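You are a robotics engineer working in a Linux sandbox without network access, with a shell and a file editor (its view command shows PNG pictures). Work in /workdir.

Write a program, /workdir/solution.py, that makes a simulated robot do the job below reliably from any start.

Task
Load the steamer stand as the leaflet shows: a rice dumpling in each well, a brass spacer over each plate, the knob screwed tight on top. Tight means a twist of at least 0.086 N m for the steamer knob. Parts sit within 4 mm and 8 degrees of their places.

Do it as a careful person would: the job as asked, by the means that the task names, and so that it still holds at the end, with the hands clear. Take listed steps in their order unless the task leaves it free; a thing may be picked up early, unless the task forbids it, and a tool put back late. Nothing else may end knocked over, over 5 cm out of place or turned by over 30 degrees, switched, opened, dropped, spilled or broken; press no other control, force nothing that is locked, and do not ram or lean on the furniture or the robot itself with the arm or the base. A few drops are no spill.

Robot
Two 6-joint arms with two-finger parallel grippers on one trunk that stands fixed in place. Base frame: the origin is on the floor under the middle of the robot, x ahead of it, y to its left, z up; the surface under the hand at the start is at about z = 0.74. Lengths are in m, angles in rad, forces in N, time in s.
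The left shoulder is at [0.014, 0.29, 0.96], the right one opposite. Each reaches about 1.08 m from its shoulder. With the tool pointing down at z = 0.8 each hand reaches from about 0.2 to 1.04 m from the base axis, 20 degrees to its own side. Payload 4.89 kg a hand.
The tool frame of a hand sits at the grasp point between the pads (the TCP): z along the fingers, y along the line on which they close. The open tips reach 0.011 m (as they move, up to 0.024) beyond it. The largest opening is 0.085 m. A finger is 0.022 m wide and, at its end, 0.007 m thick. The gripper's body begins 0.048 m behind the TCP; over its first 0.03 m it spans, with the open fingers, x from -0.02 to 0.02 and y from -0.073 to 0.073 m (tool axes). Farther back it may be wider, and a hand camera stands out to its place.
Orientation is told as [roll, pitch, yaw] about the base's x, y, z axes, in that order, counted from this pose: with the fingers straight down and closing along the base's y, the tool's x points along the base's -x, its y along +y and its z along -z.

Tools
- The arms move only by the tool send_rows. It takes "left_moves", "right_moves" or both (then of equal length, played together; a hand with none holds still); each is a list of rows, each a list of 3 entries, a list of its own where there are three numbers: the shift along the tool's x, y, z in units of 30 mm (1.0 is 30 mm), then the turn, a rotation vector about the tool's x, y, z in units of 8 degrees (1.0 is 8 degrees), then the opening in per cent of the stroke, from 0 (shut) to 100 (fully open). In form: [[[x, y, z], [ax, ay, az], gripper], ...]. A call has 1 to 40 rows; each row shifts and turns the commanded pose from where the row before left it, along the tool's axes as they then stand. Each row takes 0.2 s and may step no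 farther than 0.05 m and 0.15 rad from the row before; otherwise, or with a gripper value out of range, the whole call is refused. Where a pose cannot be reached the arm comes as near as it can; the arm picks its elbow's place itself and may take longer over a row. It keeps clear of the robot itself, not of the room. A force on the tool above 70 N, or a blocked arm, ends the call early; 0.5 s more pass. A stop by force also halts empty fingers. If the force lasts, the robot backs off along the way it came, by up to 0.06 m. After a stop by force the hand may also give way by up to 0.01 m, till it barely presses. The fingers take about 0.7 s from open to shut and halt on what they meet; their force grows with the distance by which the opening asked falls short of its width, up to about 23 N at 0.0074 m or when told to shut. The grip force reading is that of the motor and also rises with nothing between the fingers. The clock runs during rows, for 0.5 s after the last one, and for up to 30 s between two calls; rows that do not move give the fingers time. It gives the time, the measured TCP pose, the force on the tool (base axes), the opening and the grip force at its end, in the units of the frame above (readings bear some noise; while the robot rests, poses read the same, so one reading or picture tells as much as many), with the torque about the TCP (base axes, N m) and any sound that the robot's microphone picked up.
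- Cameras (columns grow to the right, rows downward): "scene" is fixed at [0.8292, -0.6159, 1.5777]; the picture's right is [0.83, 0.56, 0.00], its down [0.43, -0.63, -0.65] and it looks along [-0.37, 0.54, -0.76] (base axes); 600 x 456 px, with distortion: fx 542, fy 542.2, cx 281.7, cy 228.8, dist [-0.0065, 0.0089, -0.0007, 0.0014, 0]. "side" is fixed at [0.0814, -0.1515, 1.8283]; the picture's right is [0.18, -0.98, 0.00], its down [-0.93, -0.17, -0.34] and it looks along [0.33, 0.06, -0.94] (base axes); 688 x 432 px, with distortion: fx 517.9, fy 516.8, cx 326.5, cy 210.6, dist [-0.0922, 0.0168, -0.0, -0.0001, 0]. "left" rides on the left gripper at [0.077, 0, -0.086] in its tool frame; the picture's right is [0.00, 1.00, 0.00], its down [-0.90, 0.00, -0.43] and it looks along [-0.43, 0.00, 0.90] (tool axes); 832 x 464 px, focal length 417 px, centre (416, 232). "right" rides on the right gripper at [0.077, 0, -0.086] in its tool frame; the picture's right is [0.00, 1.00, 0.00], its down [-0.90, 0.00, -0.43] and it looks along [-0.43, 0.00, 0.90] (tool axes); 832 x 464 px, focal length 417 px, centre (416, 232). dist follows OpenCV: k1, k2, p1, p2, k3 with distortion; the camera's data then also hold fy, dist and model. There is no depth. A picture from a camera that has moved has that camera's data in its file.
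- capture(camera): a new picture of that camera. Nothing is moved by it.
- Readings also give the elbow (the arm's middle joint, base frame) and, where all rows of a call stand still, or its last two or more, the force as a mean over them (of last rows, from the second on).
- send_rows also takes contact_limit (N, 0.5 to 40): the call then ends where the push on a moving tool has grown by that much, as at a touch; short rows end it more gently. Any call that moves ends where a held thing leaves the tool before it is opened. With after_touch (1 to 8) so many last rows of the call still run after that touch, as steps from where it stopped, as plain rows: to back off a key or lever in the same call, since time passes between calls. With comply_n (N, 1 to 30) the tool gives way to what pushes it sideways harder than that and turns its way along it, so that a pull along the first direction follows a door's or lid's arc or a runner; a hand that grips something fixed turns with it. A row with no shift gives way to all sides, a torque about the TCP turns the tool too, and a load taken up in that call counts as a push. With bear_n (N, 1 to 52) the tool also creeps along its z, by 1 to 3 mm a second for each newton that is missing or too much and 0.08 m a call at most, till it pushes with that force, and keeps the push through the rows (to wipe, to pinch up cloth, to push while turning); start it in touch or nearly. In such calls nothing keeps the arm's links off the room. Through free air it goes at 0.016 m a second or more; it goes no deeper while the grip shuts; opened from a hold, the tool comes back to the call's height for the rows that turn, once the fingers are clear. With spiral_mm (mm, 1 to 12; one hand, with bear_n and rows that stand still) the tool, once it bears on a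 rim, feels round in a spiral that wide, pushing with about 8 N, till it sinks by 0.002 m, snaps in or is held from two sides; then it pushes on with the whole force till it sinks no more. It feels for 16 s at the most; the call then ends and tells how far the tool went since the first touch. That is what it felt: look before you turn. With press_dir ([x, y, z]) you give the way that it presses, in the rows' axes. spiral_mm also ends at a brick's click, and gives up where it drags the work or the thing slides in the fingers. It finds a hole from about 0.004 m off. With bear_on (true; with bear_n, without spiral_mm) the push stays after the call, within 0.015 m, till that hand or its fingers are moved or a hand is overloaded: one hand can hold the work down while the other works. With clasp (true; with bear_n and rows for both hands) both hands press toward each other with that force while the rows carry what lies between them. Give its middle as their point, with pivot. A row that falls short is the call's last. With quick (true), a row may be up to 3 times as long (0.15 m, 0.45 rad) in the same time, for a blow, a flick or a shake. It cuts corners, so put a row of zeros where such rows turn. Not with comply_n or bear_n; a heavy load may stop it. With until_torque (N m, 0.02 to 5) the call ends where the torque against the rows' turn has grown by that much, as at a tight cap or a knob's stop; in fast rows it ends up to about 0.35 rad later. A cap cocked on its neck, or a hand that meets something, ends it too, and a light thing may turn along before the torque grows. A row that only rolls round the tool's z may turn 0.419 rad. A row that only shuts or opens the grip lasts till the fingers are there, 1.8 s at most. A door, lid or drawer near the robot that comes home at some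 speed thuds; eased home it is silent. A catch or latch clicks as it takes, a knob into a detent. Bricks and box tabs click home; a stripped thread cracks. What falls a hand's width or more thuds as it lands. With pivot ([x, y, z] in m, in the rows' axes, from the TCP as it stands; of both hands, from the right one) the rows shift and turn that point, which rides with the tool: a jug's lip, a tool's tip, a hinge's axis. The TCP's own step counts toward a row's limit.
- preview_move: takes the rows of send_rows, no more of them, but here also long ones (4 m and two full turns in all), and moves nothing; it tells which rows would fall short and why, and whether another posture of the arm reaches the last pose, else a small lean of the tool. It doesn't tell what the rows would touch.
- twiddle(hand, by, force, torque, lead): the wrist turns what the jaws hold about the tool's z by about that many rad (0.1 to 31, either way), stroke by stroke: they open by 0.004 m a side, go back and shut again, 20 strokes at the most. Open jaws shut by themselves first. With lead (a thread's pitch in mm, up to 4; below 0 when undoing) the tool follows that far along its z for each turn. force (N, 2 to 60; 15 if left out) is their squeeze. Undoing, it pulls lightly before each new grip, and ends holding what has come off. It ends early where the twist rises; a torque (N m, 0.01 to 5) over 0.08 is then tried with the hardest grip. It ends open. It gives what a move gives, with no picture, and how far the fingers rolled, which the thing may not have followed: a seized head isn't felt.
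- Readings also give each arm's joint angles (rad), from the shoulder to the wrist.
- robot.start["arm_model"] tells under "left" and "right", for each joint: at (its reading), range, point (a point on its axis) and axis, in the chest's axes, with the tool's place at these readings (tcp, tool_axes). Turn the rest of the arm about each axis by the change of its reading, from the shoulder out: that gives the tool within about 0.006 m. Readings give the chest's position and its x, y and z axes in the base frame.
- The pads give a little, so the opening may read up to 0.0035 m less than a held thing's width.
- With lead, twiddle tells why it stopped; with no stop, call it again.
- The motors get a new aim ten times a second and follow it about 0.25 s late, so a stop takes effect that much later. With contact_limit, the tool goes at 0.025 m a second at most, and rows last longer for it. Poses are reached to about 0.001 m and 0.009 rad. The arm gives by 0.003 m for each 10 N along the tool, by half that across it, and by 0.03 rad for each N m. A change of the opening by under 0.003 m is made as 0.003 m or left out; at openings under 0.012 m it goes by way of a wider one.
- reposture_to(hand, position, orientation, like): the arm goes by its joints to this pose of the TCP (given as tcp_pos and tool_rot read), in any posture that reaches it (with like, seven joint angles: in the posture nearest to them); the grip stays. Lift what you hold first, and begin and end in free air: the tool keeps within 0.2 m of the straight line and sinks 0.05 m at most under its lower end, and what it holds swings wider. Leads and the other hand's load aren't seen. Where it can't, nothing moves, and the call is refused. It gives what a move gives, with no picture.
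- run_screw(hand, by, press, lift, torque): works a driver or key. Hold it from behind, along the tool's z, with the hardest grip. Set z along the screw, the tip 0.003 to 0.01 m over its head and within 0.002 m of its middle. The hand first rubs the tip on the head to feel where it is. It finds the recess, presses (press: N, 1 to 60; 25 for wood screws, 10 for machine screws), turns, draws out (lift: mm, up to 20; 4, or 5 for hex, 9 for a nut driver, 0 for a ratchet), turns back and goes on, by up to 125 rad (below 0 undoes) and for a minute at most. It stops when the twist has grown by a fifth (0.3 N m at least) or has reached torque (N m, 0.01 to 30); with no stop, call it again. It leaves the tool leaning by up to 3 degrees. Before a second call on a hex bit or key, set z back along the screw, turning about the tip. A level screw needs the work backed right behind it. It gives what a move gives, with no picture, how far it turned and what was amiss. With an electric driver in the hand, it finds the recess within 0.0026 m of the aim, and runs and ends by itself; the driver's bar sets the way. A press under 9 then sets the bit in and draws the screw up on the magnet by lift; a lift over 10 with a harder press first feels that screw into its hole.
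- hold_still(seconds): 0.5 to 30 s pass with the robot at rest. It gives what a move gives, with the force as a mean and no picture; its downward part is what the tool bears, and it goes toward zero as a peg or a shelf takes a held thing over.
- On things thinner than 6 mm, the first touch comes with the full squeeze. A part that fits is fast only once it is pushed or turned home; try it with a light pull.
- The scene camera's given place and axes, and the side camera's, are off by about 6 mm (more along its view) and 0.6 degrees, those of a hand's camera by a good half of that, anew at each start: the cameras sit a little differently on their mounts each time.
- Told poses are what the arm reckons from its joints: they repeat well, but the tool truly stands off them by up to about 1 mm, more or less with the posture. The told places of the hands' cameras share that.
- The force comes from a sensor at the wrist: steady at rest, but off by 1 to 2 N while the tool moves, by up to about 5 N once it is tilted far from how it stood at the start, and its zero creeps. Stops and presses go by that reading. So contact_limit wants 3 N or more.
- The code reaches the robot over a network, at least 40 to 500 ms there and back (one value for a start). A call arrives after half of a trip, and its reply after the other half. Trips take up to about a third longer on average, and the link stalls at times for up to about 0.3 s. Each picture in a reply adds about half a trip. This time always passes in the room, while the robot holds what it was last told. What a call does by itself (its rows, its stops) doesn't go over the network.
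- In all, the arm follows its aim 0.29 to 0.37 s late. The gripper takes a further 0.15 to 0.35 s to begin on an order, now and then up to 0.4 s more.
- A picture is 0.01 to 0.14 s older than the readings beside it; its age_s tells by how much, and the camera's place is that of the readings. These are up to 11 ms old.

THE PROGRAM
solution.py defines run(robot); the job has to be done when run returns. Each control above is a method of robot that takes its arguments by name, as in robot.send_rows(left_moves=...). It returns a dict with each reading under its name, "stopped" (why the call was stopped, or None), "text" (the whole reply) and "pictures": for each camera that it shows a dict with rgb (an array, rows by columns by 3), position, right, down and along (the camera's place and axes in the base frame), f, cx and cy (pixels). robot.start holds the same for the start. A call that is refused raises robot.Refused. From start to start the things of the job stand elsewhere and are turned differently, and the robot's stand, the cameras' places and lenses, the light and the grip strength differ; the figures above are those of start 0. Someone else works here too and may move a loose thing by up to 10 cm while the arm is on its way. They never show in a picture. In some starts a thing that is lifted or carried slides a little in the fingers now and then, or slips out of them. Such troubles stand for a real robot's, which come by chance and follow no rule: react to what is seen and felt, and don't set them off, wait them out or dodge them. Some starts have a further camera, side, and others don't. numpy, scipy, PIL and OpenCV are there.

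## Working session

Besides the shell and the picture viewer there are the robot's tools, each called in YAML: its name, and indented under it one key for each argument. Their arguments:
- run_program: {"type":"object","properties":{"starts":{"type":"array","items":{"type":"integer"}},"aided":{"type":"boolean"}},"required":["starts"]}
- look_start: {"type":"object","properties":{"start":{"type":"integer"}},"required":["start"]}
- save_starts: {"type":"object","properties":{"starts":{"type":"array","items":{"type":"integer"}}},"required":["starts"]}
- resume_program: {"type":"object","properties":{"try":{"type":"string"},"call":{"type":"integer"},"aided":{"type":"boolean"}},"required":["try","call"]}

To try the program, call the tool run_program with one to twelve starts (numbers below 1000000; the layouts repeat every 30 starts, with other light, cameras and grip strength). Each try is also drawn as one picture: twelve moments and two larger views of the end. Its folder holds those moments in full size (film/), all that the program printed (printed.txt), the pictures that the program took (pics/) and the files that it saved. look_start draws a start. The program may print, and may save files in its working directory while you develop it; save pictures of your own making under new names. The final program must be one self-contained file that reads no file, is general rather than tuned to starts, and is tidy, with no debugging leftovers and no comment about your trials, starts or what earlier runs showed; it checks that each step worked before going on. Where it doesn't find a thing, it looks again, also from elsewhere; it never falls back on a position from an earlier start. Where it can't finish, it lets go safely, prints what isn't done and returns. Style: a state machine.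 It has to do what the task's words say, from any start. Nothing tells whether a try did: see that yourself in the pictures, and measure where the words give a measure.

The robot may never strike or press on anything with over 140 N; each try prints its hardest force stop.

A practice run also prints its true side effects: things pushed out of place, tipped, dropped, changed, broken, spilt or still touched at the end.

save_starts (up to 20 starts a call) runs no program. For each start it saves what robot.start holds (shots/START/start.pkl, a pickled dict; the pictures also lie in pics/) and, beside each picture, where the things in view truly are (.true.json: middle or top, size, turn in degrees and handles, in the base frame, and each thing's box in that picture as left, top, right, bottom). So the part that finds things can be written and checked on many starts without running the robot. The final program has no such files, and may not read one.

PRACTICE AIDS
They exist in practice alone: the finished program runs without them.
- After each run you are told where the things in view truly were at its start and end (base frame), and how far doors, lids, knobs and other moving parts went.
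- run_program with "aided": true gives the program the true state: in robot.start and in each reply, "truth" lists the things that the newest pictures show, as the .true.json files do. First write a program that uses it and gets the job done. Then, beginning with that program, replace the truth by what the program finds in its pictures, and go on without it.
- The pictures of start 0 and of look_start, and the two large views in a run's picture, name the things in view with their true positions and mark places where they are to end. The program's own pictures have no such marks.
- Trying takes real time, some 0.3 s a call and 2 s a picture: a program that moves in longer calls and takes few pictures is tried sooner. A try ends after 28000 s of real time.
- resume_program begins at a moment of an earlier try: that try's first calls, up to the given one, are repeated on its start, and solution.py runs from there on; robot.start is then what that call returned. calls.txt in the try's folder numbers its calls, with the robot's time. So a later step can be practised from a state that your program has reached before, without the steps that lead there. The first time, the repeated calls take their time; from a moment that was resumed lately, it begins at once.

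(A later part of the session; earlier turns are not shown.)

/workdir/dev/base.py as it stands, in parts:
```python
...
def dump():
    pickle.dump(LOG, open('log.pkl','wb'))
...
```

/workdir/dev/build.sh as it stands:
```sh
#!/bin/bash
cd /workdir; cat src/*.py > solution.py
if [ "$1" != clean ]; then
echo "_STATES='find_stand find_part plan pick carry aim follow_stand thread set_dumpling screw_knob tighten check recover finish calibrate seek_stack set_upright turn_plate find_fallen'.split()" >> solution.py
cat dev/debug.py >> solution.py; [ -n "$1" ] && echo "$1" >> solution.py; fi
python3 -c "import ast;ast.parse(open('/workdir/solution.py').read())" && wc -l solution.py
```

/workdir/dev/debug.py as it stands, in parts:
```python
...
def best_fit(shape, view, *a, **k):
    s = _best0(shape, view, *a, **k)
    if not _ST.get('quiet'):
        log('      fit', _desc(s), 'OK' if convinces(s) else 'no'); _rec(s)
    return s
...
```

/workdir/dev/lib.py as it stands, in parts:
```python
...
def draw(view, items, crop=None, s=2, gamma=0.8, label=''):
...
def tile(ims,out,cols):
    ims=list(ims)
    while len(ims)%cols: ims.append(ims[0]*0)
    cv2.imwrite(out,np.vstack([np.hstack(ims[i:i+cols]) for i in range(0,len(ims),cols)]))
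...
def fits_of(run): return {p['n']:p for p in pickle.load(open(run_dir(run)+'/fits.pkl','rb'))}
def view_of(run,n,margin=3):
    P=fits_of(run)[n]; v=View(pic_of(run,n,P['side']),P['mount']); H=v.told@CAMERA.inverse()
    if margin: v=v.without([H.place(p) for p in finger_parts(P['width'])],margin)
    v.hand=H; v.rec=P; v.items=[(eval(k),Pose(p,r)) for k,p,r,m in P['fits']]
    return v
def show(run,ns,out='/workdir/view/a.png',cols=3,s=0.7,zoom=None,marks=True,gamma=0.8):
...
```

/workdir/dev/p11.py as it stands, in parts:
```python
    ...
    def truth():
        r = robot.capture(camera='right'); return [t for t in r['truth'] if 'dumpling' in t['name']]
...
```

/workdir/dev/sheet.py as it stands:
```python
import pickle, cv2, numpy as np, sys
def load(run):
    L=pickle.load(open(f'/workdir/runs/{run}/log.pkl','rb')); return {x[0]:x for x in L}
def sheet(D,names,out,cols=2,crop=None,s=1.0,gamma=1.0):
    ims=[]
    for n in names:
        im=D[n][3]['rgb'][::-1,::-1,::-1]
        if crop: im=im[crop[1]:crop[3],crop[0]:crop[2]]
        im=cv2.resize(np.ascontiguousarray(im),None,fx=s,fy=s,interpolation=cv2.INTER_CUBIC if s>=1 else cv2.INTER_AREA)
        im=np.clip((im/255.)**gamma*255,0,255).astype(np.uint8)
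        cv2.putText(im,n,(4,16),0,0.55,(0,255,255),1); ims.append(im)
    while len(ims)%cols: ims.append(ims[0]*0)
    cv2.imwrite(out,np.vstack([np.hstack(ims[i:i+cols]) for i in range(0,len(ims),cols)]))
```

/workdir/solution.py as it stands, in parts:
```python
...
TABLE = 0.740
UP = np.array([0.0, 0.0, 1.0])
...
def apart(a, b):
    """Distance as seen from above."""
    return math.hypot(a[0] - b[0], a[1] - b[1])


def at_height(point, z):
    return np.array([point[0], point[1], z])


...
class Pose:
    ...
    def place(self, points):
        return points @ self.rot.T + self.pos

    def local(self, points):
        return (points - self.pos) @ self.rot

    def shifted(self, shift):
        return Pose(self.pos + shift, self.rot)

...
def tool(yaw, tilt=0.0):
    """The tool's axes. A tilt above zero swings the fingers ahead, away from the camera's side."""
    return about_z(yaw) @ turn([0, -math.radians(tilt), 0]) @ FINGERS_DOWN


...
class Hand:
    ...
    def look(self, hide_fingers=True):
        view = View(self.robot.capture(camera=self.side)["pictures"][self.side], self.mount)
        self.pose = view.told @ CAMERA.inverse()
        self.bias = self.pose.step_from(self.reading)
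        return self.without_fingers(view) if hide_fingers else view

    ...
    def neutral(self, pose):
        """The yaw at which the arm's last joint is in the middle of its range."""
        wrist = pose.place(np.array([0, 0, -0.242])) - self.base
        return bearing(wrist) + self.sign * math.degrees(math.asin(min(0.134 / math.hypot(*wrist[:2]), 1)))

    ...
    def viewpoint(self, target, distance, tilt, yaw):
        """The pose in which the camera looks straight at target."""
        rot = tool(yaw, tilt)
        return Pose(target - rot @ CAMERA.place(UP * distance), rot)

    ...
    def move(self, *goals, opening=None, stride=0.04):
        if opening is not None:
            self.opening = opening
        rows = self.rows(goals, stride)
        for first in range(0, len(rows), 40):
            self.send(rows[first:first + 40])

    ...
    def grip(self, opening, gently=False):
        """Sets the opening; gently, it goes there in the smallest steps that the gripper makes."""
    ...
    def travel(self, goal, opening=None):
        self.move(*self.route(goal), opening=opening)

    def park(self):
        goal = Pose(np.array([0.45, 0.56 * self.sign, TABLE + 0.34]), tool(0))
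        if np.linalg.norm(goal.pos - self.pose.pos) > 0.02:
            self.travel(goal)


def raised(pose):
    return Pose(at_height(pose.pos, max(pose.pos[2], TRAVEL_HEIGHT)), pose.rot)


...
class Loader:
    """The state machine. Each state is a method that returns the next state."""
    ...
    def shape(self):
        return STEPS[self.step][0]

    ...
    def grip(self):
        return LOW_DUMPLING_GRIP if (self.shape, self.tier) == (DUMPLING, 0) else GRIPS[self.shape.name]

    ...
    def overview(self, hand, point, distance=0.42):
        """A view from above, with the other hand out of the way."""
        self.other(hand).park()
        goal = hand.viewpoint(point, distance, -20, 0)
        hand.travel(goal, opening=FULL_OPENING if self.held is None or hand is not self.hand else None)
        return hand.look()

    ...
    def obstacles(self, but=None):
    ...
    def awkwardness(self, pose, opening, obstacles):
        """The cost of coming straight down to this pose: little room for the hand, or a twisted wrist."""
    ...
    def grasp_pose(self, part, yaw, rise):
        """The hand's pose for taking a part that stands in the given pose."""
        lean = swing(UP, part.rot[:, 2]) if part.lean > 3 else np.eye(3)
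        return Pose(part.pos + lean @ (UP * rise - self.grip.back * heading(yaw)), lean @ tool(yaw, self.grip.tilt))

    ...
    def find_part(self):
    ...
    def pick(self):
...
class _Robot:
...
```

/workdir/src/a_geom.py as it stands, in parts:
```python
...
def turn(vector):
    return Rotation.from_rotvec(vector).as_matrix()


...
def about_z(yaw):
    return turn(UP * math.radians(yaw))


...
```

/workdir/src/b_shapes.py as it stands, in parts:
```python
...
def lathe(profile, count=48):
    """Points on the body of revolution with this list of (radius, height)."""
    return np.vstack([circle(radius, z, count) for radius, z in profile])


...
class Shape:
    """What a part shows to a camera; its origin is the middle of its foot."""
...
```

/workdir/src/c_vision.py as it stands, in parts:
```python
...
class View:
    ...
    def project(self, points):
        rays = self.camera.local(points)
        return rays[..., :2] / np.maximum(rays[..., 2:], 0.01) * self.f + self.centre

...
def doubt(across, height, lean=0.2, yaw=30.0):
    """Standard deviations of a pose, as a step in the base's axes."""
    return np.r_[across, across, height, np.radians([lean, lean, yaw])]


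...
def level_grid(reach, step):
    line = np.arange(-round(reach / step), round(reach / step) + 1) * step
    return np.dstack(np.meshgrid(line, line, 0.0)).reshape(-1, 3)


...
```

```bash
cd /workdir; grep -n -E "wells|mount|!!" runs/012_start{23,5}/log.txt | cut -c1-200 | head -24; grep -A22 "aim \[plate of tier 2" runs/012_start23/log.txt | head -34 | cut -c1-170; grep -A16 "^pick \[dumpling" runs/012_start5/log.txt | head -36 | cut -c1-170
```

```text
runs/012_start23/log.txt:29:      mount [ 0.1  5.1 -7.7 -1.  -0.5  4.9]
runs/012_start23/log.txt:90:      mount [ 0.4 -2.3 -4.   4.8  0.4  6.2]
runs/012_start23/log.txt:138:      wells {1: array([-0.2, -0.8,  0.3])}
runs/012_start23/log.txt:185:      wells {1: array([-0.6, -0.4, -0.2]), 2: array([-0.4, -0.8, -0.1])}
runs/012_start23/log.txt:232:      wells {0: array([-0. ,  0.2, -0.1]), 1: array([-0. , -0.9, -0. ]), 2: array([-0.1, -1. ,  0. ])}
runs/012_start23/log.txt:275:      wells {0: array([ 0.6,  1.7, -0.2]), 1: array([ 0.9,  0.2, -0.3]), 2: array([ 1. ,  0.5, -0.3])}
runs/012_start23/log.txt:512:  !! Defeat the stand cannot be measured
runs/012_start5/log.txt:29:      mount [-1.1  1.   0.3  1.7 -1.1 -0.5]
runs/012_start5/log.txt:90:      mount [ 1.2  0.4  0.4  2.3 -3.1  6.7]
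runs/012_start5/log.txt:138:      wells {1: array([-0.7, -0.2,  0.2])}
runs/012_start5/log.txt:185:      wells {1: array([-0.7,  0.1,  0. ]), 2: array([ 0.1, -0.6,  0. ])}
runs/012_start5/log.txt:232:      wells {0: array([1.8, 1.7, 0. ]), 1: array([-0.4, -0.3, -0.1]), 2: array([ 0.5, -0.9, -0.1])}
runs/012_start5/log.txt:234:  !! Trouble no grasp is within reach
runs/012_start5/log.txt:244:  !! Trouble no grasp is within reach
runs/012_start5/log.txt:254:  !! Trouble no grasp is within reach
runs/012_start5/log.txt:264:  !! Trouble no grasp is within reach
runs/012_start5/log.txt:289:  !! Trouble no grasp is within reach
runs/012_start5/log.txt:314:  !! Trouble no grasp is within reach
runs/012_start5/log.txt:339:  !! Trouble no grasp is within reach
runs/012_start5/log.txt:387:  !! Trouble no grasp is within reach
aim [plate of tier 2] t=270.3 call=175 cpu=20
    #176 look left yaw=-18
      fit plate m=0.54 sh=1.00 sp=8 p=[439.4  16.5 925.6] lean=0.3 err=[ 1.4 -0.4 -0.4] tilt=0 dyaw=0.1 OK
      held [19.8 -0.2 35.2] moved [-0.5 -0.1 -0.5] [-0.1  0.1  5.3] err=[ 1.5 -0.4 -0.4] tilt=0 dyaw=0.1
      fit plate m=0.96 sh=0.23 sp=6 p=[498.7  -1.4 752.2] lean=0.2 err=[0.7 0.7 0.2] tilt=0 dyaw=-0.1 OK
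    #177 t=272.6 l [451.2  47.8 964.9] w=22.3 g=30.9 Fz=-1.5 
    #178 look left yaw=-49
      fit plate m=0.53 sh=1.00 sp=10 p=[455.4  44.6 924.7] lean=0.5 err=[0.6 0.6 0.7] tilt=0 dyaw=0.1 OK
      held [20.1  0.3 34.7] moved [0.  0.7 0.2] [ 0.3  0.3 -0.4] err=[0.6 0.5 0.7] tilt=0 dyaw=0.1
      fit plate m=0.90 sh=0.25 sp=0 p=[498.8  -1.8 752. ] lean=0.2 err=[ 0.7  0.3 -0. ] tilt=0 dyaw=0.4 no
follow_stand [plate of tier 2] t=272.6 call=178 cpu=21
seek_stack [plate of tier 2] t=272.6 call=178 cpu=21
    #179 t=276.5 l [ 448.8  560.5 1080.8] w=22.3 g=31.4 Fz=-1.4 
    #180 t=280.4 r [ 499.9   -1.6 1045.7] w=85.2 g=0.0 Fz=0.1 
    #181 look right yaw=0
      detect plate 0.78@0.496,-0.003
    #182 t=282.6 r [456.9  -2.8 983. ] w=85.2 g=0.0 Fz=0.5 
    #183 look right yaw=-0
      fit plate m=0.86 sh=1.00 sp=17 p=[496.3  -2.2 751.4] lean=0.1 err=[-1.8 -0.2 -0.6] tilt=0 dyaw=0.6 OK
      fit rod m=0.83 sh=1.00 sp=0 p=[496.   -1.8 898.6] lean=0.0  OK
      top [496.2  -2.2 751.7] yaw=71.6 err=[-1.8 -0.1 -0.3] tilt=0 dyaw=0.6
      fit dumpling m=1.00 sh=1.00 sp=0 p=[510.1  38.6 754.1] lean=0.0 err=[-0.9 -0.4 -0.4] tilt=0 OK
      fit dumpling m=1.00 sh=1.00 sp=0 p=[454.7 -11.4 754.3] lean=0.0 err=[-1.3 -0.4 -0.2] tilt=0 OK
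--
aim [plate of tier 2] t=286.5 call=185 cpu=22
    #186 t=291.1 l [433.   22.3 965.8] w=22.3 g=30.9 Fz=-1.4 
    #187 look left yaw=-23
      fit plate m=0.45 sh=1.00 sp=14 p=[437.8  21.5 925.9] lean=0.2 err=[-0.1  0.6  0.9] tilt=0 dyaw=-0.3 OK
      held [20.3  0.3 34. ] moved [-0.6  0.3  0.4] [-0.1  0.1  0. ] err=[-0.   0.5  0.8] tilt=0 dyaw=-0.3
      fit plate m=0.87 sh=0.23 sp=4 p=[498.7  -1.2 752. ] lean=0.2 err=[0.7 0.8 0. ] tilt=0 dyaw=-0.1 OK
    #188 t=293.4 l [455.5  50.3 965.2] w=22.3 g=30.5 Fz=-1.2 
    #189 look left yaw=-54
      fit plate m=0.53 sh=1.00 sp=10 p=[460.   46.2 924.8] lean=0.3 err=[ 1.   0.3 -0.2] tilt=1 dyaw=-0.6 OK
      held [19.9  0.4 34.8] moved [ 0.6 -0.6 -0.4] [-0.1 -0.1  0. ] err=[ 0.9  0.4 -0.2] tilt=1 dyaw=-0.6
pick [dumpling of tier 1] t=88.7 call=64 cpu=9
    #65 t=94.7 r [ 364.4 -176.7  818.9] w=47.2 g=0.2 Fz=0.7 
    #66 look right yaw=20
      fit dumpling m=1.00 sh=1.00 sp=0 p=[ 371.3 -175.5  744.9] lean=0.0 err=[ 1.3 -0.5  1.4] tilt=0 OK
    #67 t=96.0 r [ 367.  -176.6  801.7] w=47.2 g=0.0 Fz=1.1 
    #68 t=97.9 r [ 366.4 -176.4  775. ] w=47.2 g=0.0 Fz=1.0 contact_limit=3.5 
    #69 t=99.5 r [ 366.3 -176.4  774.9] w=44.5 g=0.1 Fz=1.0 
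    #70 t=101.2 r [ 366.3 -176.4  774.9] w=41.3 g=0.1 Fz=1.0 
    #71 t=102.8 r [ 366.3 -176.4  774.9] w=38.2 g=0.1 Fz=0.9 
    #72 t=104.5 r [ 366.3 -176.4  774.9] w=35.5 g=0.4 Fz=0.8 
    #73 t=105.8 r [ 366.3 -176.4  775.1] w=32.8 g=2.2 Fz=1.6 
carry [dumpling of tier 1] t=105.8 call=73 cpu=9
    #74 t=107.2 r [ 365.9 -176.6  815.3] w=32.8 g=2.6 Fz=-0.3 
    #75 t=110.4 r [434.4  28.5 955.1] w=32.8 g=2.5 Fz=-0.4 
aim [dumpling of tier 1] t=110.4 call=75 cpu=9
    #76 look right yaw=25
      fit plate m=0.87 sh=0.94 sp=17 p=[477.8  41.  752.5] lean=0.1 err=[ 0.8 -1.   0.5] tilt=0 dyaw=0.5 OK
--
pick [dumpling of tier 1] t=129.1 call=91 cpu=13
    #92 t=135.3 r [ 434.1 -104.2  818.2] w=47.2 g=0.1 Fz=1.5 
    #93 look right yaw=20
      fit dumpling m=1.00 sh=1.00 sp=0 p=[ 440.6 -103.5  744.6] lean=0.0 err=[ 1.6 -0.5  1.1] tilt=0 OK
    #94 t=136.5 r [ 436.3 -104.7  802.7] w=47.2 g=0.2 Fz=0.6 
    #95 t=138.5 r [ 435.  -103.8  773.6] w=47.2 g=0.0 Fz=0.9 contact_limit=3.5 
    #96 t=140.1 r [ 435.  -103.9  773.6] w=44.5 g=0.1 Fz=0.9 
    #97 t=141.7 r [ 435.  -103.9  773.6] w=41.3 g=0.0 Fz=0.5 
    #98 t=143.4 r [ 435.  -103.9  773.7] w=38.2 g=0.1 Fz=0.7 
    #99 t=145.0 r [ 435.  -103.9  774. ] w=36.7 g=0.1 Fz=0.4 
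    #100 t=146.0 r [ 434.9 -103.9  774.1] w=32.8 g=2.6 Fz=1.3 
carry [dumpling of tier 1] t=146.0 call=100 cpu=13
    #101 t=147.3 r [ 434.7 -104.1  813.6] w=32.8 g=3.2 Fz=0.4 
    #102 t=152.5 r [510.1   6.1 955. ] w=32.8 g=3.6 Fz=-1.2 
aim [dumpling of tier 1] t=152.5 call=102 cpu=13
    #103 look right yaw=-245
      fit plate m=0.85 sh=0.94 sp=17 p=[478.   40.8 752.1] lean=0.3 err=[-0.  -1.1  0. ] tilt=0 dyaw=-0.3 OK
--
```

```bash
cd /workdir; sed -n 208,232p runs/012_start5/log.txt | cut -c1-170; python3 - <<'E'
exec(open('/workdir/dev/lib.py').read())
for r in ('012_start5','012_start23'):
    F=fits_of(r); print([(n,p['state'].split()[0]) for n,p in F.items() if p['state'].startswith(('check','aim'))][:22])
F=fits_of('012_start5'); n=[n for n,p in F.items() if p['state'].startswith('check')][3]
F=fits_of('012_start23'); m=[n for n,p in F.items() if p['state'].startswith('check')][4]
show('012_start5',[n,('012_start23',m),('012_start23',176),('012_start23',178)],cols=2,s=0.8)
E
```

```text
aim [dumpling of tier 1] t=196.1 call=129 cpu=16
    #130 look right yaw=-85
      fit plate m=0.90 sh=0.94 sp=17 p=[478.1  41.1 752.3] lean=0.2 err=[ 0.1 -1.   0.3] tilt=0 dyaw=0.5 OK
      top [478.1  41.  752.2] yaw=74.5 err=[ 0.1 -1.   0.2] tilt=0 dyaw=0.5
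set_dumpling [dumpling of tier 1] t=196.1 call=130 cpu=16
    #131 t=198.1 r [488.1  87.6 824.1] w=33.5 g=3.5 Fz=0.2 
    #132 look right yaw=-86
      fit plate m=0.86 sh=0.52 sp=10 p=[477.9  40.5 752.5] lean=0.1 err=[-0.1 -1.6  0.5] tilt=0 dyaw=0.5 OK
      top [477.9  40.4 752.4] yaw=74.5 err=[-0.1 -1.6  0.4] tilt=0 dyaw=0.5
    #133 t=199.8 r [487.9  87.8 802.3] w=33.5 g=3.8 Fz=-0.3 
    #134 t=202.0 r [487.9  87.8 789.8] w=33.5 g=3.6 Fz=0.4 contact_limit=3 
    #135 t=203.0 r [487.9  87.8 789.9] w=33.5 g=3.4 Fz=0.1 
    #136 t=204.3 r [487.9  87.9 789.9] w=37.8 g=0.3 Fz=0.3 
    #137 t=206.0 r [487.9  87.9 789.9] w=41.0 g=0.0 Fz=0.1 
    #138 t=207.6 r [487.9  87.8 789.9] w=44.1 g=0.1 Fz=0.3 
    #139 t=209.0 r [487.9  87.9 830.2] w=44.1 g=0.1 Fz=-0.6 
check [dumpling of tier 1] t=209.0 call=139 cpu=16
    #140 t=212.0 r [480.   38.8 969.6] w=85.0 g=0.1 Fz=-0.9 
    #141 look right yaw=-48
      fit plate m=0.86 sh=1.00 sp=18 p=[477.7  40.8 752.2] lean=0.2 err=[-0.3 -1.1  0.2] tilt=0 dyaw=0.5 OK
      top [477.7  40.8 752.1] yaw=74.5 err=[-0.2 -1.2  0.1] tilt=0 dyaw=0.5
      fit dumpling m=0.95 sh=1.00 sp=0 p=[490.9  83.5 754.6] lean=0.0 err=[ 0.9 -0.5  0.1] tilt=3 OK
      fit dumpling m=0.91 sh=1.00 sp=0 p=[436.2  29.9 754.6] lean=0.0 err=[ 0.2 -1.1  0.1] tilt=0 OK
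      fit dumpling m=0.88 sh=1.00 sp=0 p=[508.    9.6 754.4] lean=0.0 err=[-0.  -1.4 -0.1] tilt=0 OK
      wells {0: array([1.8, 1.7, 0. ]), 1: array([-0.4, -0.3, -0.1]), 2: array([ 0.5, -0.9, -0.1])}
[(31, 'aim'), (33, 'aim'), (40, 'check'), (76, 'aim'), (87, 'check'), (103, 'aim'), (114, 'check'), (130, 'aim'), (141, 'check')]
[(31, 'aim'), (33, 'aim'), (40, 'check'), (76, 'aim'), (87, 'check'), (103, 'aim'), (114, 'check'), (130, 'aim'), (141, 'check'), (153, 'aim'), (155, 'aim'), (163, 'check'), (176, 'aim'), (178, 'aim'), (187, 'aim'), (189, 'aim'), (198, 'aim'), (200, 'aim'), (209, 'aim'), (211, 'aim'), (220, 'aim'), (222, 'aim')]
```

View /workdir/view/a.png

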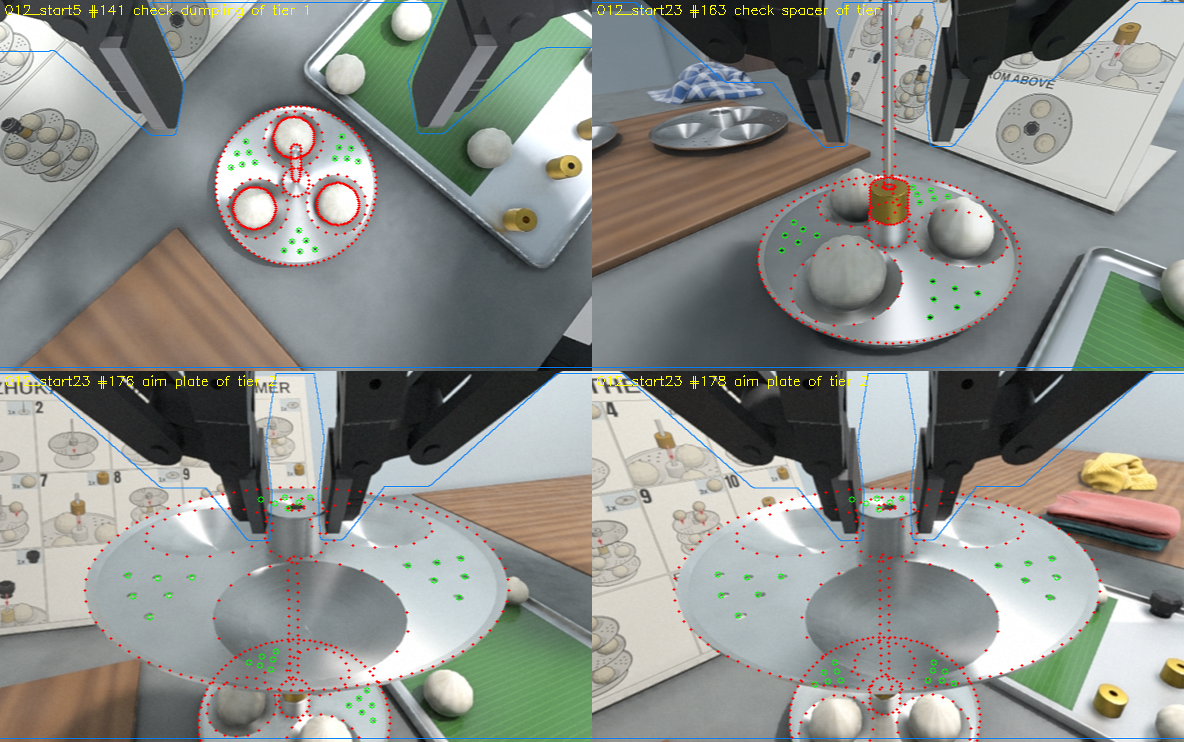

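```bash
cd /workdir; cat > dev/p13.py <<'E'
def run(robot):
    R = _Robot(robot); L = Loader(R); H = L.hands['right']; L.hands['left'].park()
    st = [t for t in robot.start['truth'] if 'stand' in t['name']][0]
    a = st['centre'][0] > 0.49
    H.mount = np.array([0.4,-2.3,-4,4.8,0.4,6.2] if a else [1.2,0.4,0.4,2.3,-3.1,6.7])/1000; H.calibrated = True
    L.top = Pose(at_height(st['centre'], TABLE)); L.leaflet = np.array([[2.,0,0]]); L.area = {'right': L.top.pos+(-0.02,-0.27,0)}
    drops = [(4,.05,0),(4,.05,0),(4,.05,0),(4,.05,-25),(4,.05,-50),(4,.06,-70),(4,.06,35),(5,.05,0),(5,.05,-85),(5,.05,-45),(9,.05,-60)] if a else \
            [(4,.08,0),(4,.12,0),(4,.2,0),(4,.2,-13),(4,.1,-70),(4,.08,-70),(4,.06,-60),(5,.1,0),(5,.05,-85),(5,.04,0),(9,.05,0)]
    done = []
    try:
      for step,h,ang in drops:
        L.step = step; L.find_part()
        C = [s for s in L.choices if all(apart(s.pose.pos,p)>0.01 for p in done)]
        opts = [(L.awkwardness(L.grasp_pose(s.pose,yaw,r),L.grip.open_to,L.obstacles(but=s))+k+apart(s.pose.pos,L.area['right'])*3, s, yaw, r) for s in C for yaw in range(-60,61,20) for k,r in enumerate(L.grip.rises)]
        _, L.part, yaw, r = min(opts, key=lambda o:o[0]); L.grasp = L.grasp_pose(L.part.pose,yaw,r)
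        before = [np.array(t['centre']) for t in _ST['truth']]
        try:
            L.pick(); H.move(H.pose.shifted(UP*h), stride=0.015)
            c = (H.pose @ L.held).place(UP*0.012); rot = tool(yaw, L.grip.tilt+ang)
            H.move(Pose(c - rot @ H.pose.local(c), rot))
        except Trouble as e: print('trouble', e)
        H.grip(0.07); L.held=None; H.move(raised(H.pose))
        _ST['state']='drop'; v = L.overview(H, L.area['right'])
        moved = [t for t in _ST['truth'] if min(np.linalg.norm(t['centre']-b) for b in before)>0.0015]
        done += [t['centre'] for t in moved]+[L.part.pose.pos]
        print(L.shape.name,h,ang,[(t['name'][-6:],np.round((t['centre']-L.part.pose.pos)*1000).astype(int).tolist(),t['tilt']) for t in moved])
      T = [t for t in _ST['truth'] if t['tilt']>10]; pickle.dump(T,open('truth.pkl','wb'))
      for c in [t['centre'] for t in T]+[L.part.pose.pos]:
        for yaw in (-45,45):
            _ST['state']='inspect'; H.travel(H.viewpoint(np.array(c),0.22,10,yaw+H.neutral(Pose(np.array(c),tool(0)))),0.085); H.look()
    finally: pickle.dump(_ST['pics'], open('fits.pkl', 'wb'))
E
dev/build.sh; cat dev/p13.py >> solution.py
```

```text
1419 solution.py
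```

run_program:
  starts: [23,5]
  aided: true

```text
start 23: the program crashed; ended at 327 s after 205 calls; force stops 0; side effects: none; picture: runs/013_start23/film.png
truly, at the start (base frame, m): steamer stand middle [0.498, 0.0, 0.819], turned -92.0 degrees; steamer plate middle [0.37, 0.376, 0.762], turned -90.0 degrees; rice dumpling middle [0.309, -0.137, 0.761], turned -106.0 degrees; rice dumpling middle [0.412, -0.222, 0.761], turned 128.0 degrees; rice dumpling middle [0.412, -0.294, 0.761], turned 165.0 degrees; brass spacer middle [0.359, -0.136, 0.753], turned 36.0 degrees; steamer plate middle [0.37, 0.206, 0.762], turned -70.0 degrees; rice dumpling middle [0.472, -0.133, 0.761], turned -30.0 degrees; rice dumpling middle [0.481, -0.221, 0.761], turned 128.0 degrees; rice dumpling middle [0.515, -0.286, 0.761], turned 105.0 degrees; brass spacer middle [0.357, -0.206, 0.753], turned -177.0 degrees; steamer plate middle [0.532, 0.291, 0.762], turned -50.0 degrees; rice dumpling middle [0.574, -0.151, 0.761], turned -135.0 degrees; rice dumpling middle [0.55, -0.22, 0.761], turned 128.0 degrees; rice dumpling middle [0.576, -0.32, 0.761], turned -32.0 degrees; brass spacer middle [0.317, -0.213, 0.753], turned -38.0 degrees
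truly, at the end (base frame, m): steamer stand middle [0.498, 0.0, 0.819], turned -92.0 degrees; steamer plate middle [0.37, 0.376, 0.762], turned -90.0 degrees; rice dumpling middle [0.309, -0.137, 0.761], turned -106.0 degrees; rice dumpling middle [0.412, -0.222, 0.761], turned 123.0 degrees; rice dumpling middle [0.413, -0.294, 0.761], turned 166.0 degrees; brass spacer middle [0.359, -0.119, 0.754], turned -100.0 degrees; steamer plate middle [0.37, 0.206, 0.762], turned -70.0 degrees; rice dumpling middle [0.493, -0.119, 0.76], turned -50.0 degrees; rice dumpling middle [0.477, -0.194, 0.76], turned -135.0 degrees; rice dumpling middle [0.51, -0.28, 0.762], turned 99.0 degrees; brass spacer middle [0.358, -0.206, 0.753], turned 180.0 degrees; steamer plate middle [0.532, 0.291, 0.762], turned -50.0 degrees; rice dumpling middle [0.578, -0.151, 0.763], turned -134.0 degrees; rice dumpling middle [0.57, -0.245, 0.762], turned -30.0 degrees; rice dumpling middle [0.576, -0.32, 0.761], turned -32.0 degrees; brass spacer middle [0.314, -0.227, 0.754], turned 37.0 degrees
dumpling 0.05 0 []
dumpling 0.05 0 [('mpling', [-2, 28, 16], 143)]
dumpling 0.05 0 []
dumpling 0.05 -25 [('mpling', [-4, 7, 18], 42)]
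dumpling 0.05 -50 [('mpling', [21, -24, 18], 92)]
dumpling 0.06 -70 [('mpling', [23, 15, 16], 143)]
dumpling 0.06 35 [('mpling', [6, 1, 19], 13)]
spacer 0.05 0 []
spacer 0.05 -85 [('spacer', [2, 18, 10], 90)]
spacer 0.05 -45 [('spacer', [-2, -13, 10], 90)]
knob 0.05 -60 []
Traceback (most recent call last):
  File "solution.py", line 1449, in run
    _ST['state']='inspect'; H.travel(H.viewpoint(np.array(c),0.22,10,yaw+H.neutral(Pose(np.array(c),tool(0)))),0.085); H.look()
                            ~~~~~~~~^^^^^^^^^^^^^^^^^^^^^^^^^^^^^^^^^^^^^^^^^^^^^^^^^^^^^^^^^^^^^^^^^^^^^^^^^^^^^^^^^
  File "solution.py", line 723, in travel
    self.move(*self.route(goal), opening=opening)
    ~~~~~~~~~^^^^^^^^^^^^^^^^^^^^^^^^^^^^^^^^^^^^
  File "solution.py", line 700, in move
    self.send(rows[first:first + 40])
    ~~~~~~~~~^^^^^^^^^^^^^^^^^^^^^^^^
  File "solution.py", line 690, in send
    raise Trouble(f"the {self.side} hand fell short of its pose")
<run_path>.Trouble: the right hand fell short of its pose

start 5: the program crashed; ended at 333 s after 198 calls; force stops 0; side effects: steamer knob on the floor; picture: runs/013_start5/film.png
truly, at the start (base frame, m): steamer stand middle [0.478, 0.042, 0.819], turned -170.0 degrees; steamer plate middle [0.32, 0.422, 0.762], turned -96.0 degrees; rice dumpling middle [0.36, -0.109, 0.761], turned -22.0 degrees; rice dumpling middle [0.37, -0.175, 0.761], turned 127.0 degrees; rice dumpling middle [0.321, -0.272, 0.761], turned -65.0 degrees; brass spacer middle [0.294, -0.075, 0.753], turned -147.0 degrees; steamer plate middle [0.303, 0.253, 0.762], turned -76.0 degrees; rice dumpling middle [0.439, -0.103, 0.761], turned 90.0 degrees; rice dumpling middle [0.439, -0.175, 0.761], turned 127.0 degrees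; rice dumpling middle [0.439, -0.247, 0.761], turned 164.0 degrees; brass spacer middle [0.292, -0.145, 0.753], turned 90.0 degrees; steamer plate middle [0.473, 0.321, 0.762], turned -56.0 degrees; rice dumpling middle [0.514, -0.074, 0.761], turned -50.0 degrees; rice dumpling middle [0.501, -0.163, 0.761], turned 17.0 degrees; rice dumpling middle [0.508, -0.265, 0.761], turned -127.0 degrees; brass spacer middle [0.292, -0.199, 0.753], turned 90.0 degrees
truly, at the end (base frame, m): steamer stand middle [0.478, 0.042, 0.819], turned -170.0 degrees; steamer plate middle [0.32, 0.422, 0.762], turned -96.0 degrees; rice dumpling middle [0.338, -0.165, 0.76], turned -18.0 degrees; rice dumpling middle [0.374, -0.174, 0.761], turned 110.0 degrees; rice dumpling middle [0.321, -0.272, 0.761], turned -65.0 degrees; brass spacer middle [0.303, -0.07, 0.754], turned -147.0 degrees; steamer plate middle [0.303, 0.253, 0.762], turned -76.0 degrees; rice dumpling middle [0.449, -0.104, 0.762], turned 106.0 degrees; rice dumpling middle [0.439, -0.175, 0.761], turned 114.0 degrees; rice dumpling middle [0.475, -0.28, 0.76], turned -79.0 degrees; brass spacer middle [0.302, -0.14, 0.753], turned 123.0 degrees; steamer plate middle [0.473, 0.321, 0.762], turned -56.0 degrees; rice dumpling middle [0.514, -0.074, 0.761], turned -50.0 degrees; rice dumpling middle [0.49, -0.098, 0.762], turned 96.0 degrees; rice dumpling middle [0.513, -0.26, 0.762], turned 138.0 degrees; brass spacer middle [0.292, -0.199, 0.753], turned 90.0 degrees
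dumpling 0.08 0 []
dumpling 0.12 0 []
dumpling 0.2 0 [('mpling', [-29, -64, 17], 127)]
dumpling 0.2 -13 [('mpling', [9, 0, 18], 42)]
dumpling 0.1 -70 [('mpling', [35, -32, 16], 143)]
trouble stopped in row 10 (right hand): the arm was blocked; the commanded pose is now the measured one
dumpling 0.08 -70 [('mpling', [-11, 66, 18], 92)]
dumpling 0.06 -60 [('mpling', [4, 7, 18], 92)]
spacer 0.1 0 [('spacer', [10, 7, 9], 0)]
spacer 0.05 -85 [('spacer', [8, 6, 10], 90)]
trouble the fingers met something on the way down
spacer 0.04 0 [('mpling', [46, 35, 16], 142), ('mpling', [82, 26, 17], 0)]
knob 0.05 0 []
Traceback (most recent call last):
  File "solution.py", line 1449, in run
    _ST['state']='inspect'; H.travel(H.viewpoint(np.array(c),0.22,10,yaw+H.neutral(Pose(np.array(c),tool(0)))),0.085); H.look()
                            ~~~~~~~~^^^^^^^^^^^^^^^^^^^^^^^^^^^^^^^^^^^^^^^^^^^^^^^^^^^^^^^^^^^^^^^^^^^^^^^^^^^^^^^^^
  File "solution.py", line 723, in travel
    self.move(*self.route(goal), opening=opening)
    ~~~~~~~~~^^^^^^^^^^^^^^^^^^^^^^^^^^^^^^^^^^^^
  File "solution.py", line 700, in move
    self.send(rows[first:first + 40])
    ~~~~~~~~~^^^^^^^^^^^^^^^^^^^^^^^^
  File "solution.py", line 690, in send
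    raise Trouble(f"the {self.side} hand fell short of its pose")
<run_path>.Trouble: the right hand fell short of its pose
```

```bash
cd /workdir; python3 - <<'E'
exec(open('/workdir/dev/lib.py').read())
L=[]
for r in ('013_start23','013_start5'):
    F=fits_of(r); d=[n for n,p in F.items() if p['state'].startswith('drop')]; i=[n for n,p in F.items() if p['state'].startswith('inspect')]
    print(r,d,i); L+=[(r,d[-1])]
show('',L,cols=1,s=1.4,marks=False)
E
grep -E "detect" runs/013_start23/log.txt | tail -3 | cut -c1-200;  grep -E "detect" runs/013_start5/log.txt | tail -6 | cut -c1-200; grep -B8 -A3 "fingers met" runs/013_start5/log.txt | cut -c1-150
```

```text
013_start23 [20, 37, 54, 71, 88, 105, 122, 135, 148, 161, 174] [176, 178, 180, 182, 184, 186, 188, 190, 192, 194, 196, 198, 200, 202, 204]
013_start5 [20, 37, 54, 71, 88, 105, 122, 135, 148, 158, 171] [173, 175, 177, 179, 181, 183, 185, 187, 189, 191, 193, 195, 197]
      detect dumpling 1.00@0.475,-0.196 1.00@0.410,-0.223 1.00@0.577,-0.152 1.00@0.511,-0.284 1.00@0.412,-0.296 0.95@0.307,-0.137 0.92@0.495,-0.119 0.88@0.577,-0.322 0.66@0.570,-0.246
      detect spacer 0.83@0.356,-0.207
      detect knob 0.87@0.338,-0.330
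      detect dumpling 1.00@0.439,-0.176 1.00@0.449,-0.103 0.97@0.370,-0.176 0.94@0.479,-0.286 0.89@0.331,-0.177 0.81@0.491,-0.098 0.77@0.515,-0.074 0.72@0.321,-0.274 0.70@0.515,-0.264
      detect spacer 0.90@0.292,-0.200 0.88@0.302,-0.141 0.60@0.302,-0.070
      detect knob 0.87@0.233,-0.205
      detect dumpling 1.00@0.440,-0.176 1.00@0.338,-0.168 0.98@0.449,-0.103 0.97@0.374,-0.175 0.94@0.479,-0.286 0.83@0.491,-0.098 0.78@0.516,-0.074 0.67@0.516,-0.264 0.64@0.321,-0.274
      detect spacer 0.88@0.292,-0.200 0.88@0.302,-0.141 0.60@0.302,-0.070
      detect knob 0.80@0.233,-0.205
      detect spacer 0.90@0.292,-0.200 0.88@0.302,-0.141 0.60@0.302,-0.070
      detect knob 0.87@0.233,-0.205
pick [spacer of tier 2] t=235.1 call=150 cpu=24
    #151 t=240.9 r [ 286.9 -196.5  816.9] w=35.5 g=0.0 Fz=1.9 {'stops so far': 1}
    #152 look right yaw=-40
      fit spacer m=1.00 sh=1.00 sp=0 p=[ 293.7 -200.9  743.6] lean=0.2 err=[ 1.7 -1.9 -0.4] tilt=0 OK
    #153 t=242.1 r [ 289.7 -196.4  799.2] w=35.5 g=0.0 Fz=1.4 {'stops so far': 1}
    #154 t=243.9 r [ 289.3 -196.1  782.4] w=35.5 g=0.2 Fz=1.1 contact_limit=3.5 {'stopped': "stopped in row 6 (right hand): TOUCH; the commanded pose 
  !! Trouble the fingers met something on the way down
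    #155 t=245.4 r [ 289.  -196.2  782.5] w=71.0 g=0.0 Fz=2.0 {'stops so far': 1}
    #156 t=247.2 r [ 289.5 -196.2  961.5] w=71.0 g=0.0 Fz=1.5 {'stops so far': 1}
    #157 t=249.8 r [ 392.9 -174.9 1050.3] w=85.0 g=0.0 Fz=-2.0 {'stops so far': 1}
```

View /workdir/view/a.png

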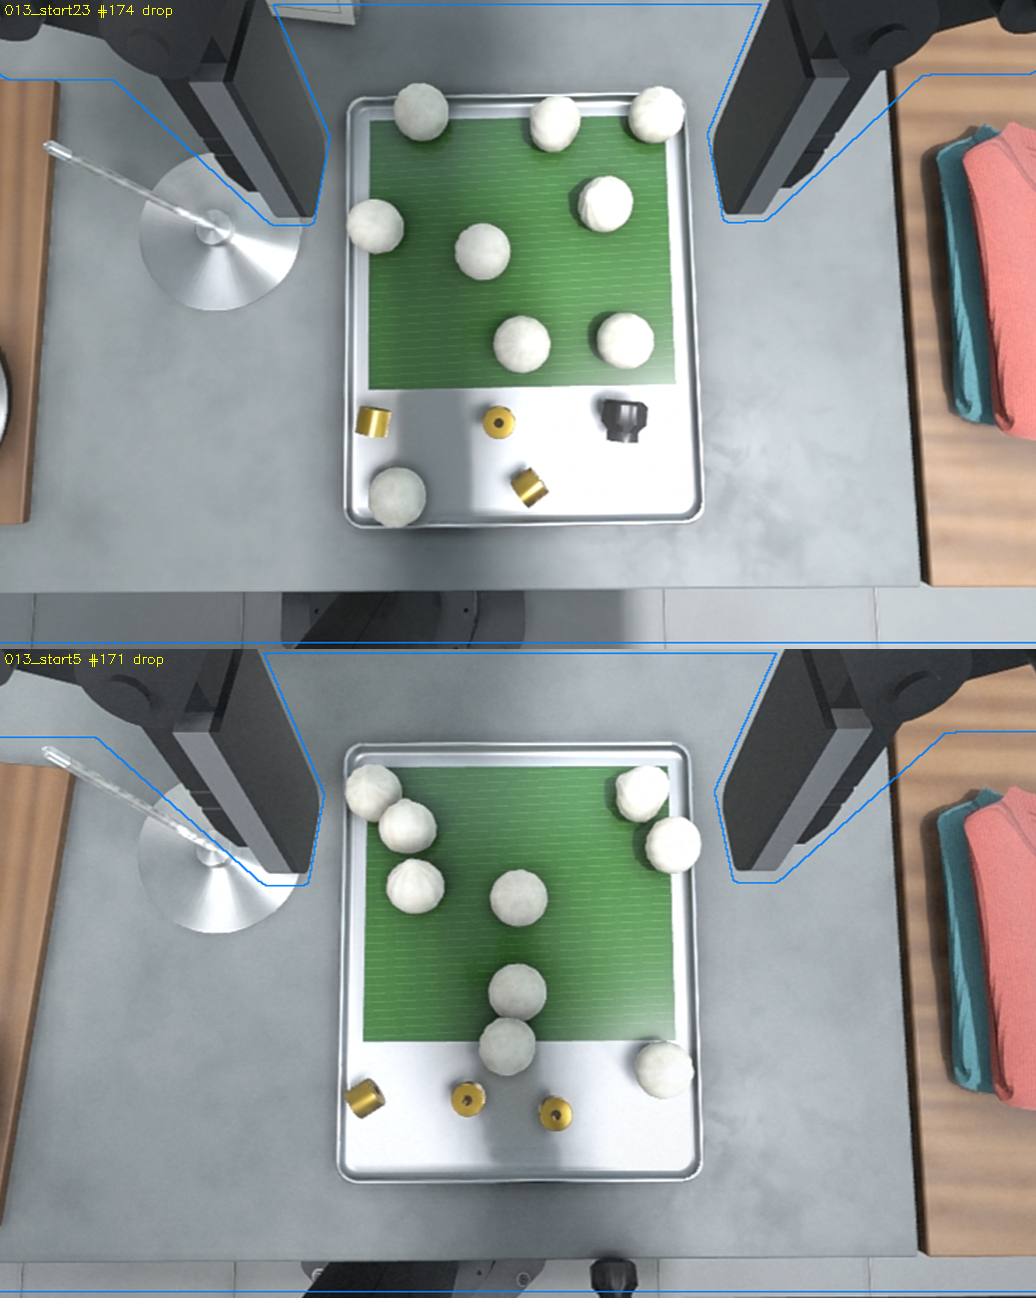

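```bash
cd /workdir; python3 - <<'E'
exec(open('/workdir/dev/lib.py').read())
ims=[]
for r in ('013_start23','013_start5'):
    F=fits_of(r); i=[n for n,p in F.items() if p['state'].startswith('inspect')]
    T=pickle.load(open(f'runs/{r}/truth.pkl','rb'))
    if r.endswith('23'): print({k:v for k,v in T[0].items()})
    for k,n in enumerate(i):
        v=view_of(r,n); t=T[k//2] if k//2<len(T) else None
        ims.append(draw(v,[],(416,232,100,100),1.7,1.0,f"{n} {t['name'][-6:]} {t['tilt']}" if t else 'knob'))
tile(ims,'view/a.png',7)
E
```

```text
{'name': 'brass spacer', 'centre': [0.359, -0.119, 0.754], 'size': [0.022, 0.022, 0.018], 'yaw': -100.0, 'tilt': 90, 'foot_top_z': [0.74, 0.769]}
```

View /workdir/view/a.png

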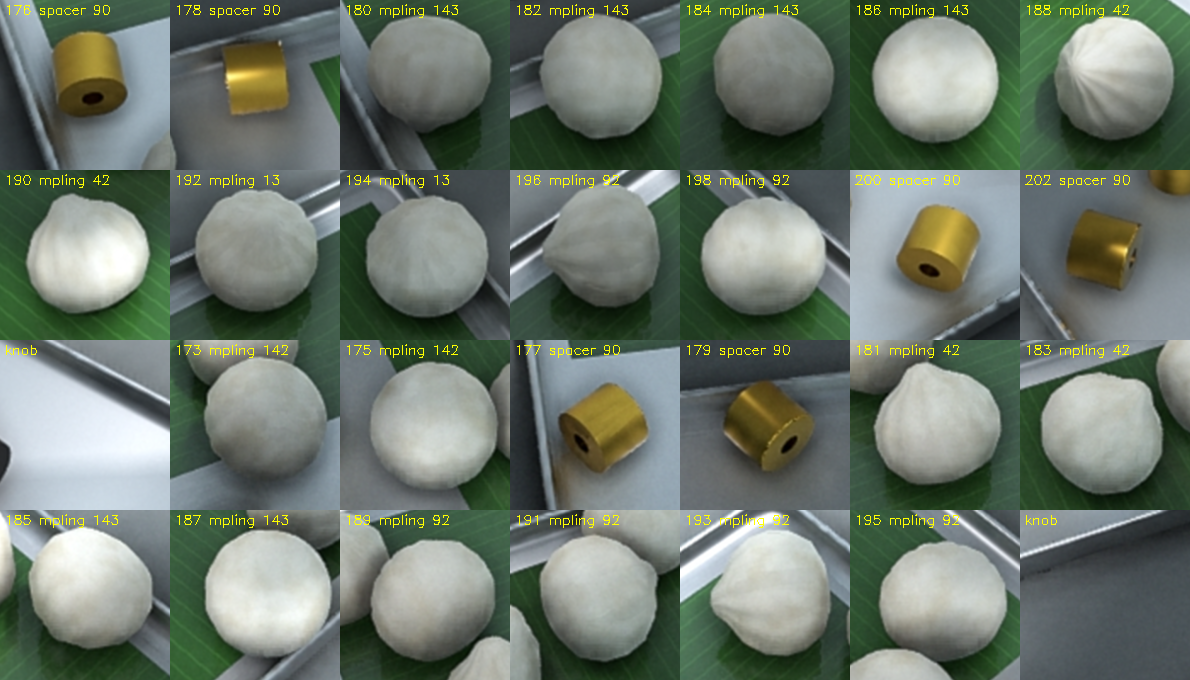

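```bash
cd /workdir; python3 - <<'E'
exec(open('/workdir/dev/lib.py').read())
v=view_of('013_start23',174)
K=Shape("knob",0.016,0.028,bodies=[(lathe([(0.010,0.009),(0.0155,0.0118),(0.0155,0.0247),(0.0122,0.028)]),48),(lathe([(0.010,0),(0.010,0.009)]),24)])
best=None
for az in range(-20,21,10):
    rot=about_z(az)@turn([0,math.pi/2,0]); g=Pose(np.array([0.36,-0.297,0.744+0.0148])-rot@(UP*0.014),rot)
    s=best_fit(K,v,[g],level_grid(0.03,0.002),doubt(0.003,0.001,3,10))
    if best is None or s.match>best.match: best=s
print(best.match,best.pose.pos,best.pose.lean)
c=v.project(best.pose.place(UP*0.014))
tile([draw(v,[],(*c,56,56),8,0.6),draw(v,[(K,best.pose)],(*c,56,56),8,0.6)],'view/a.png',2)
E
```

```text
0.6666666666666666 [ 0.34 -0.29  0.76] 91.94808162291937
```

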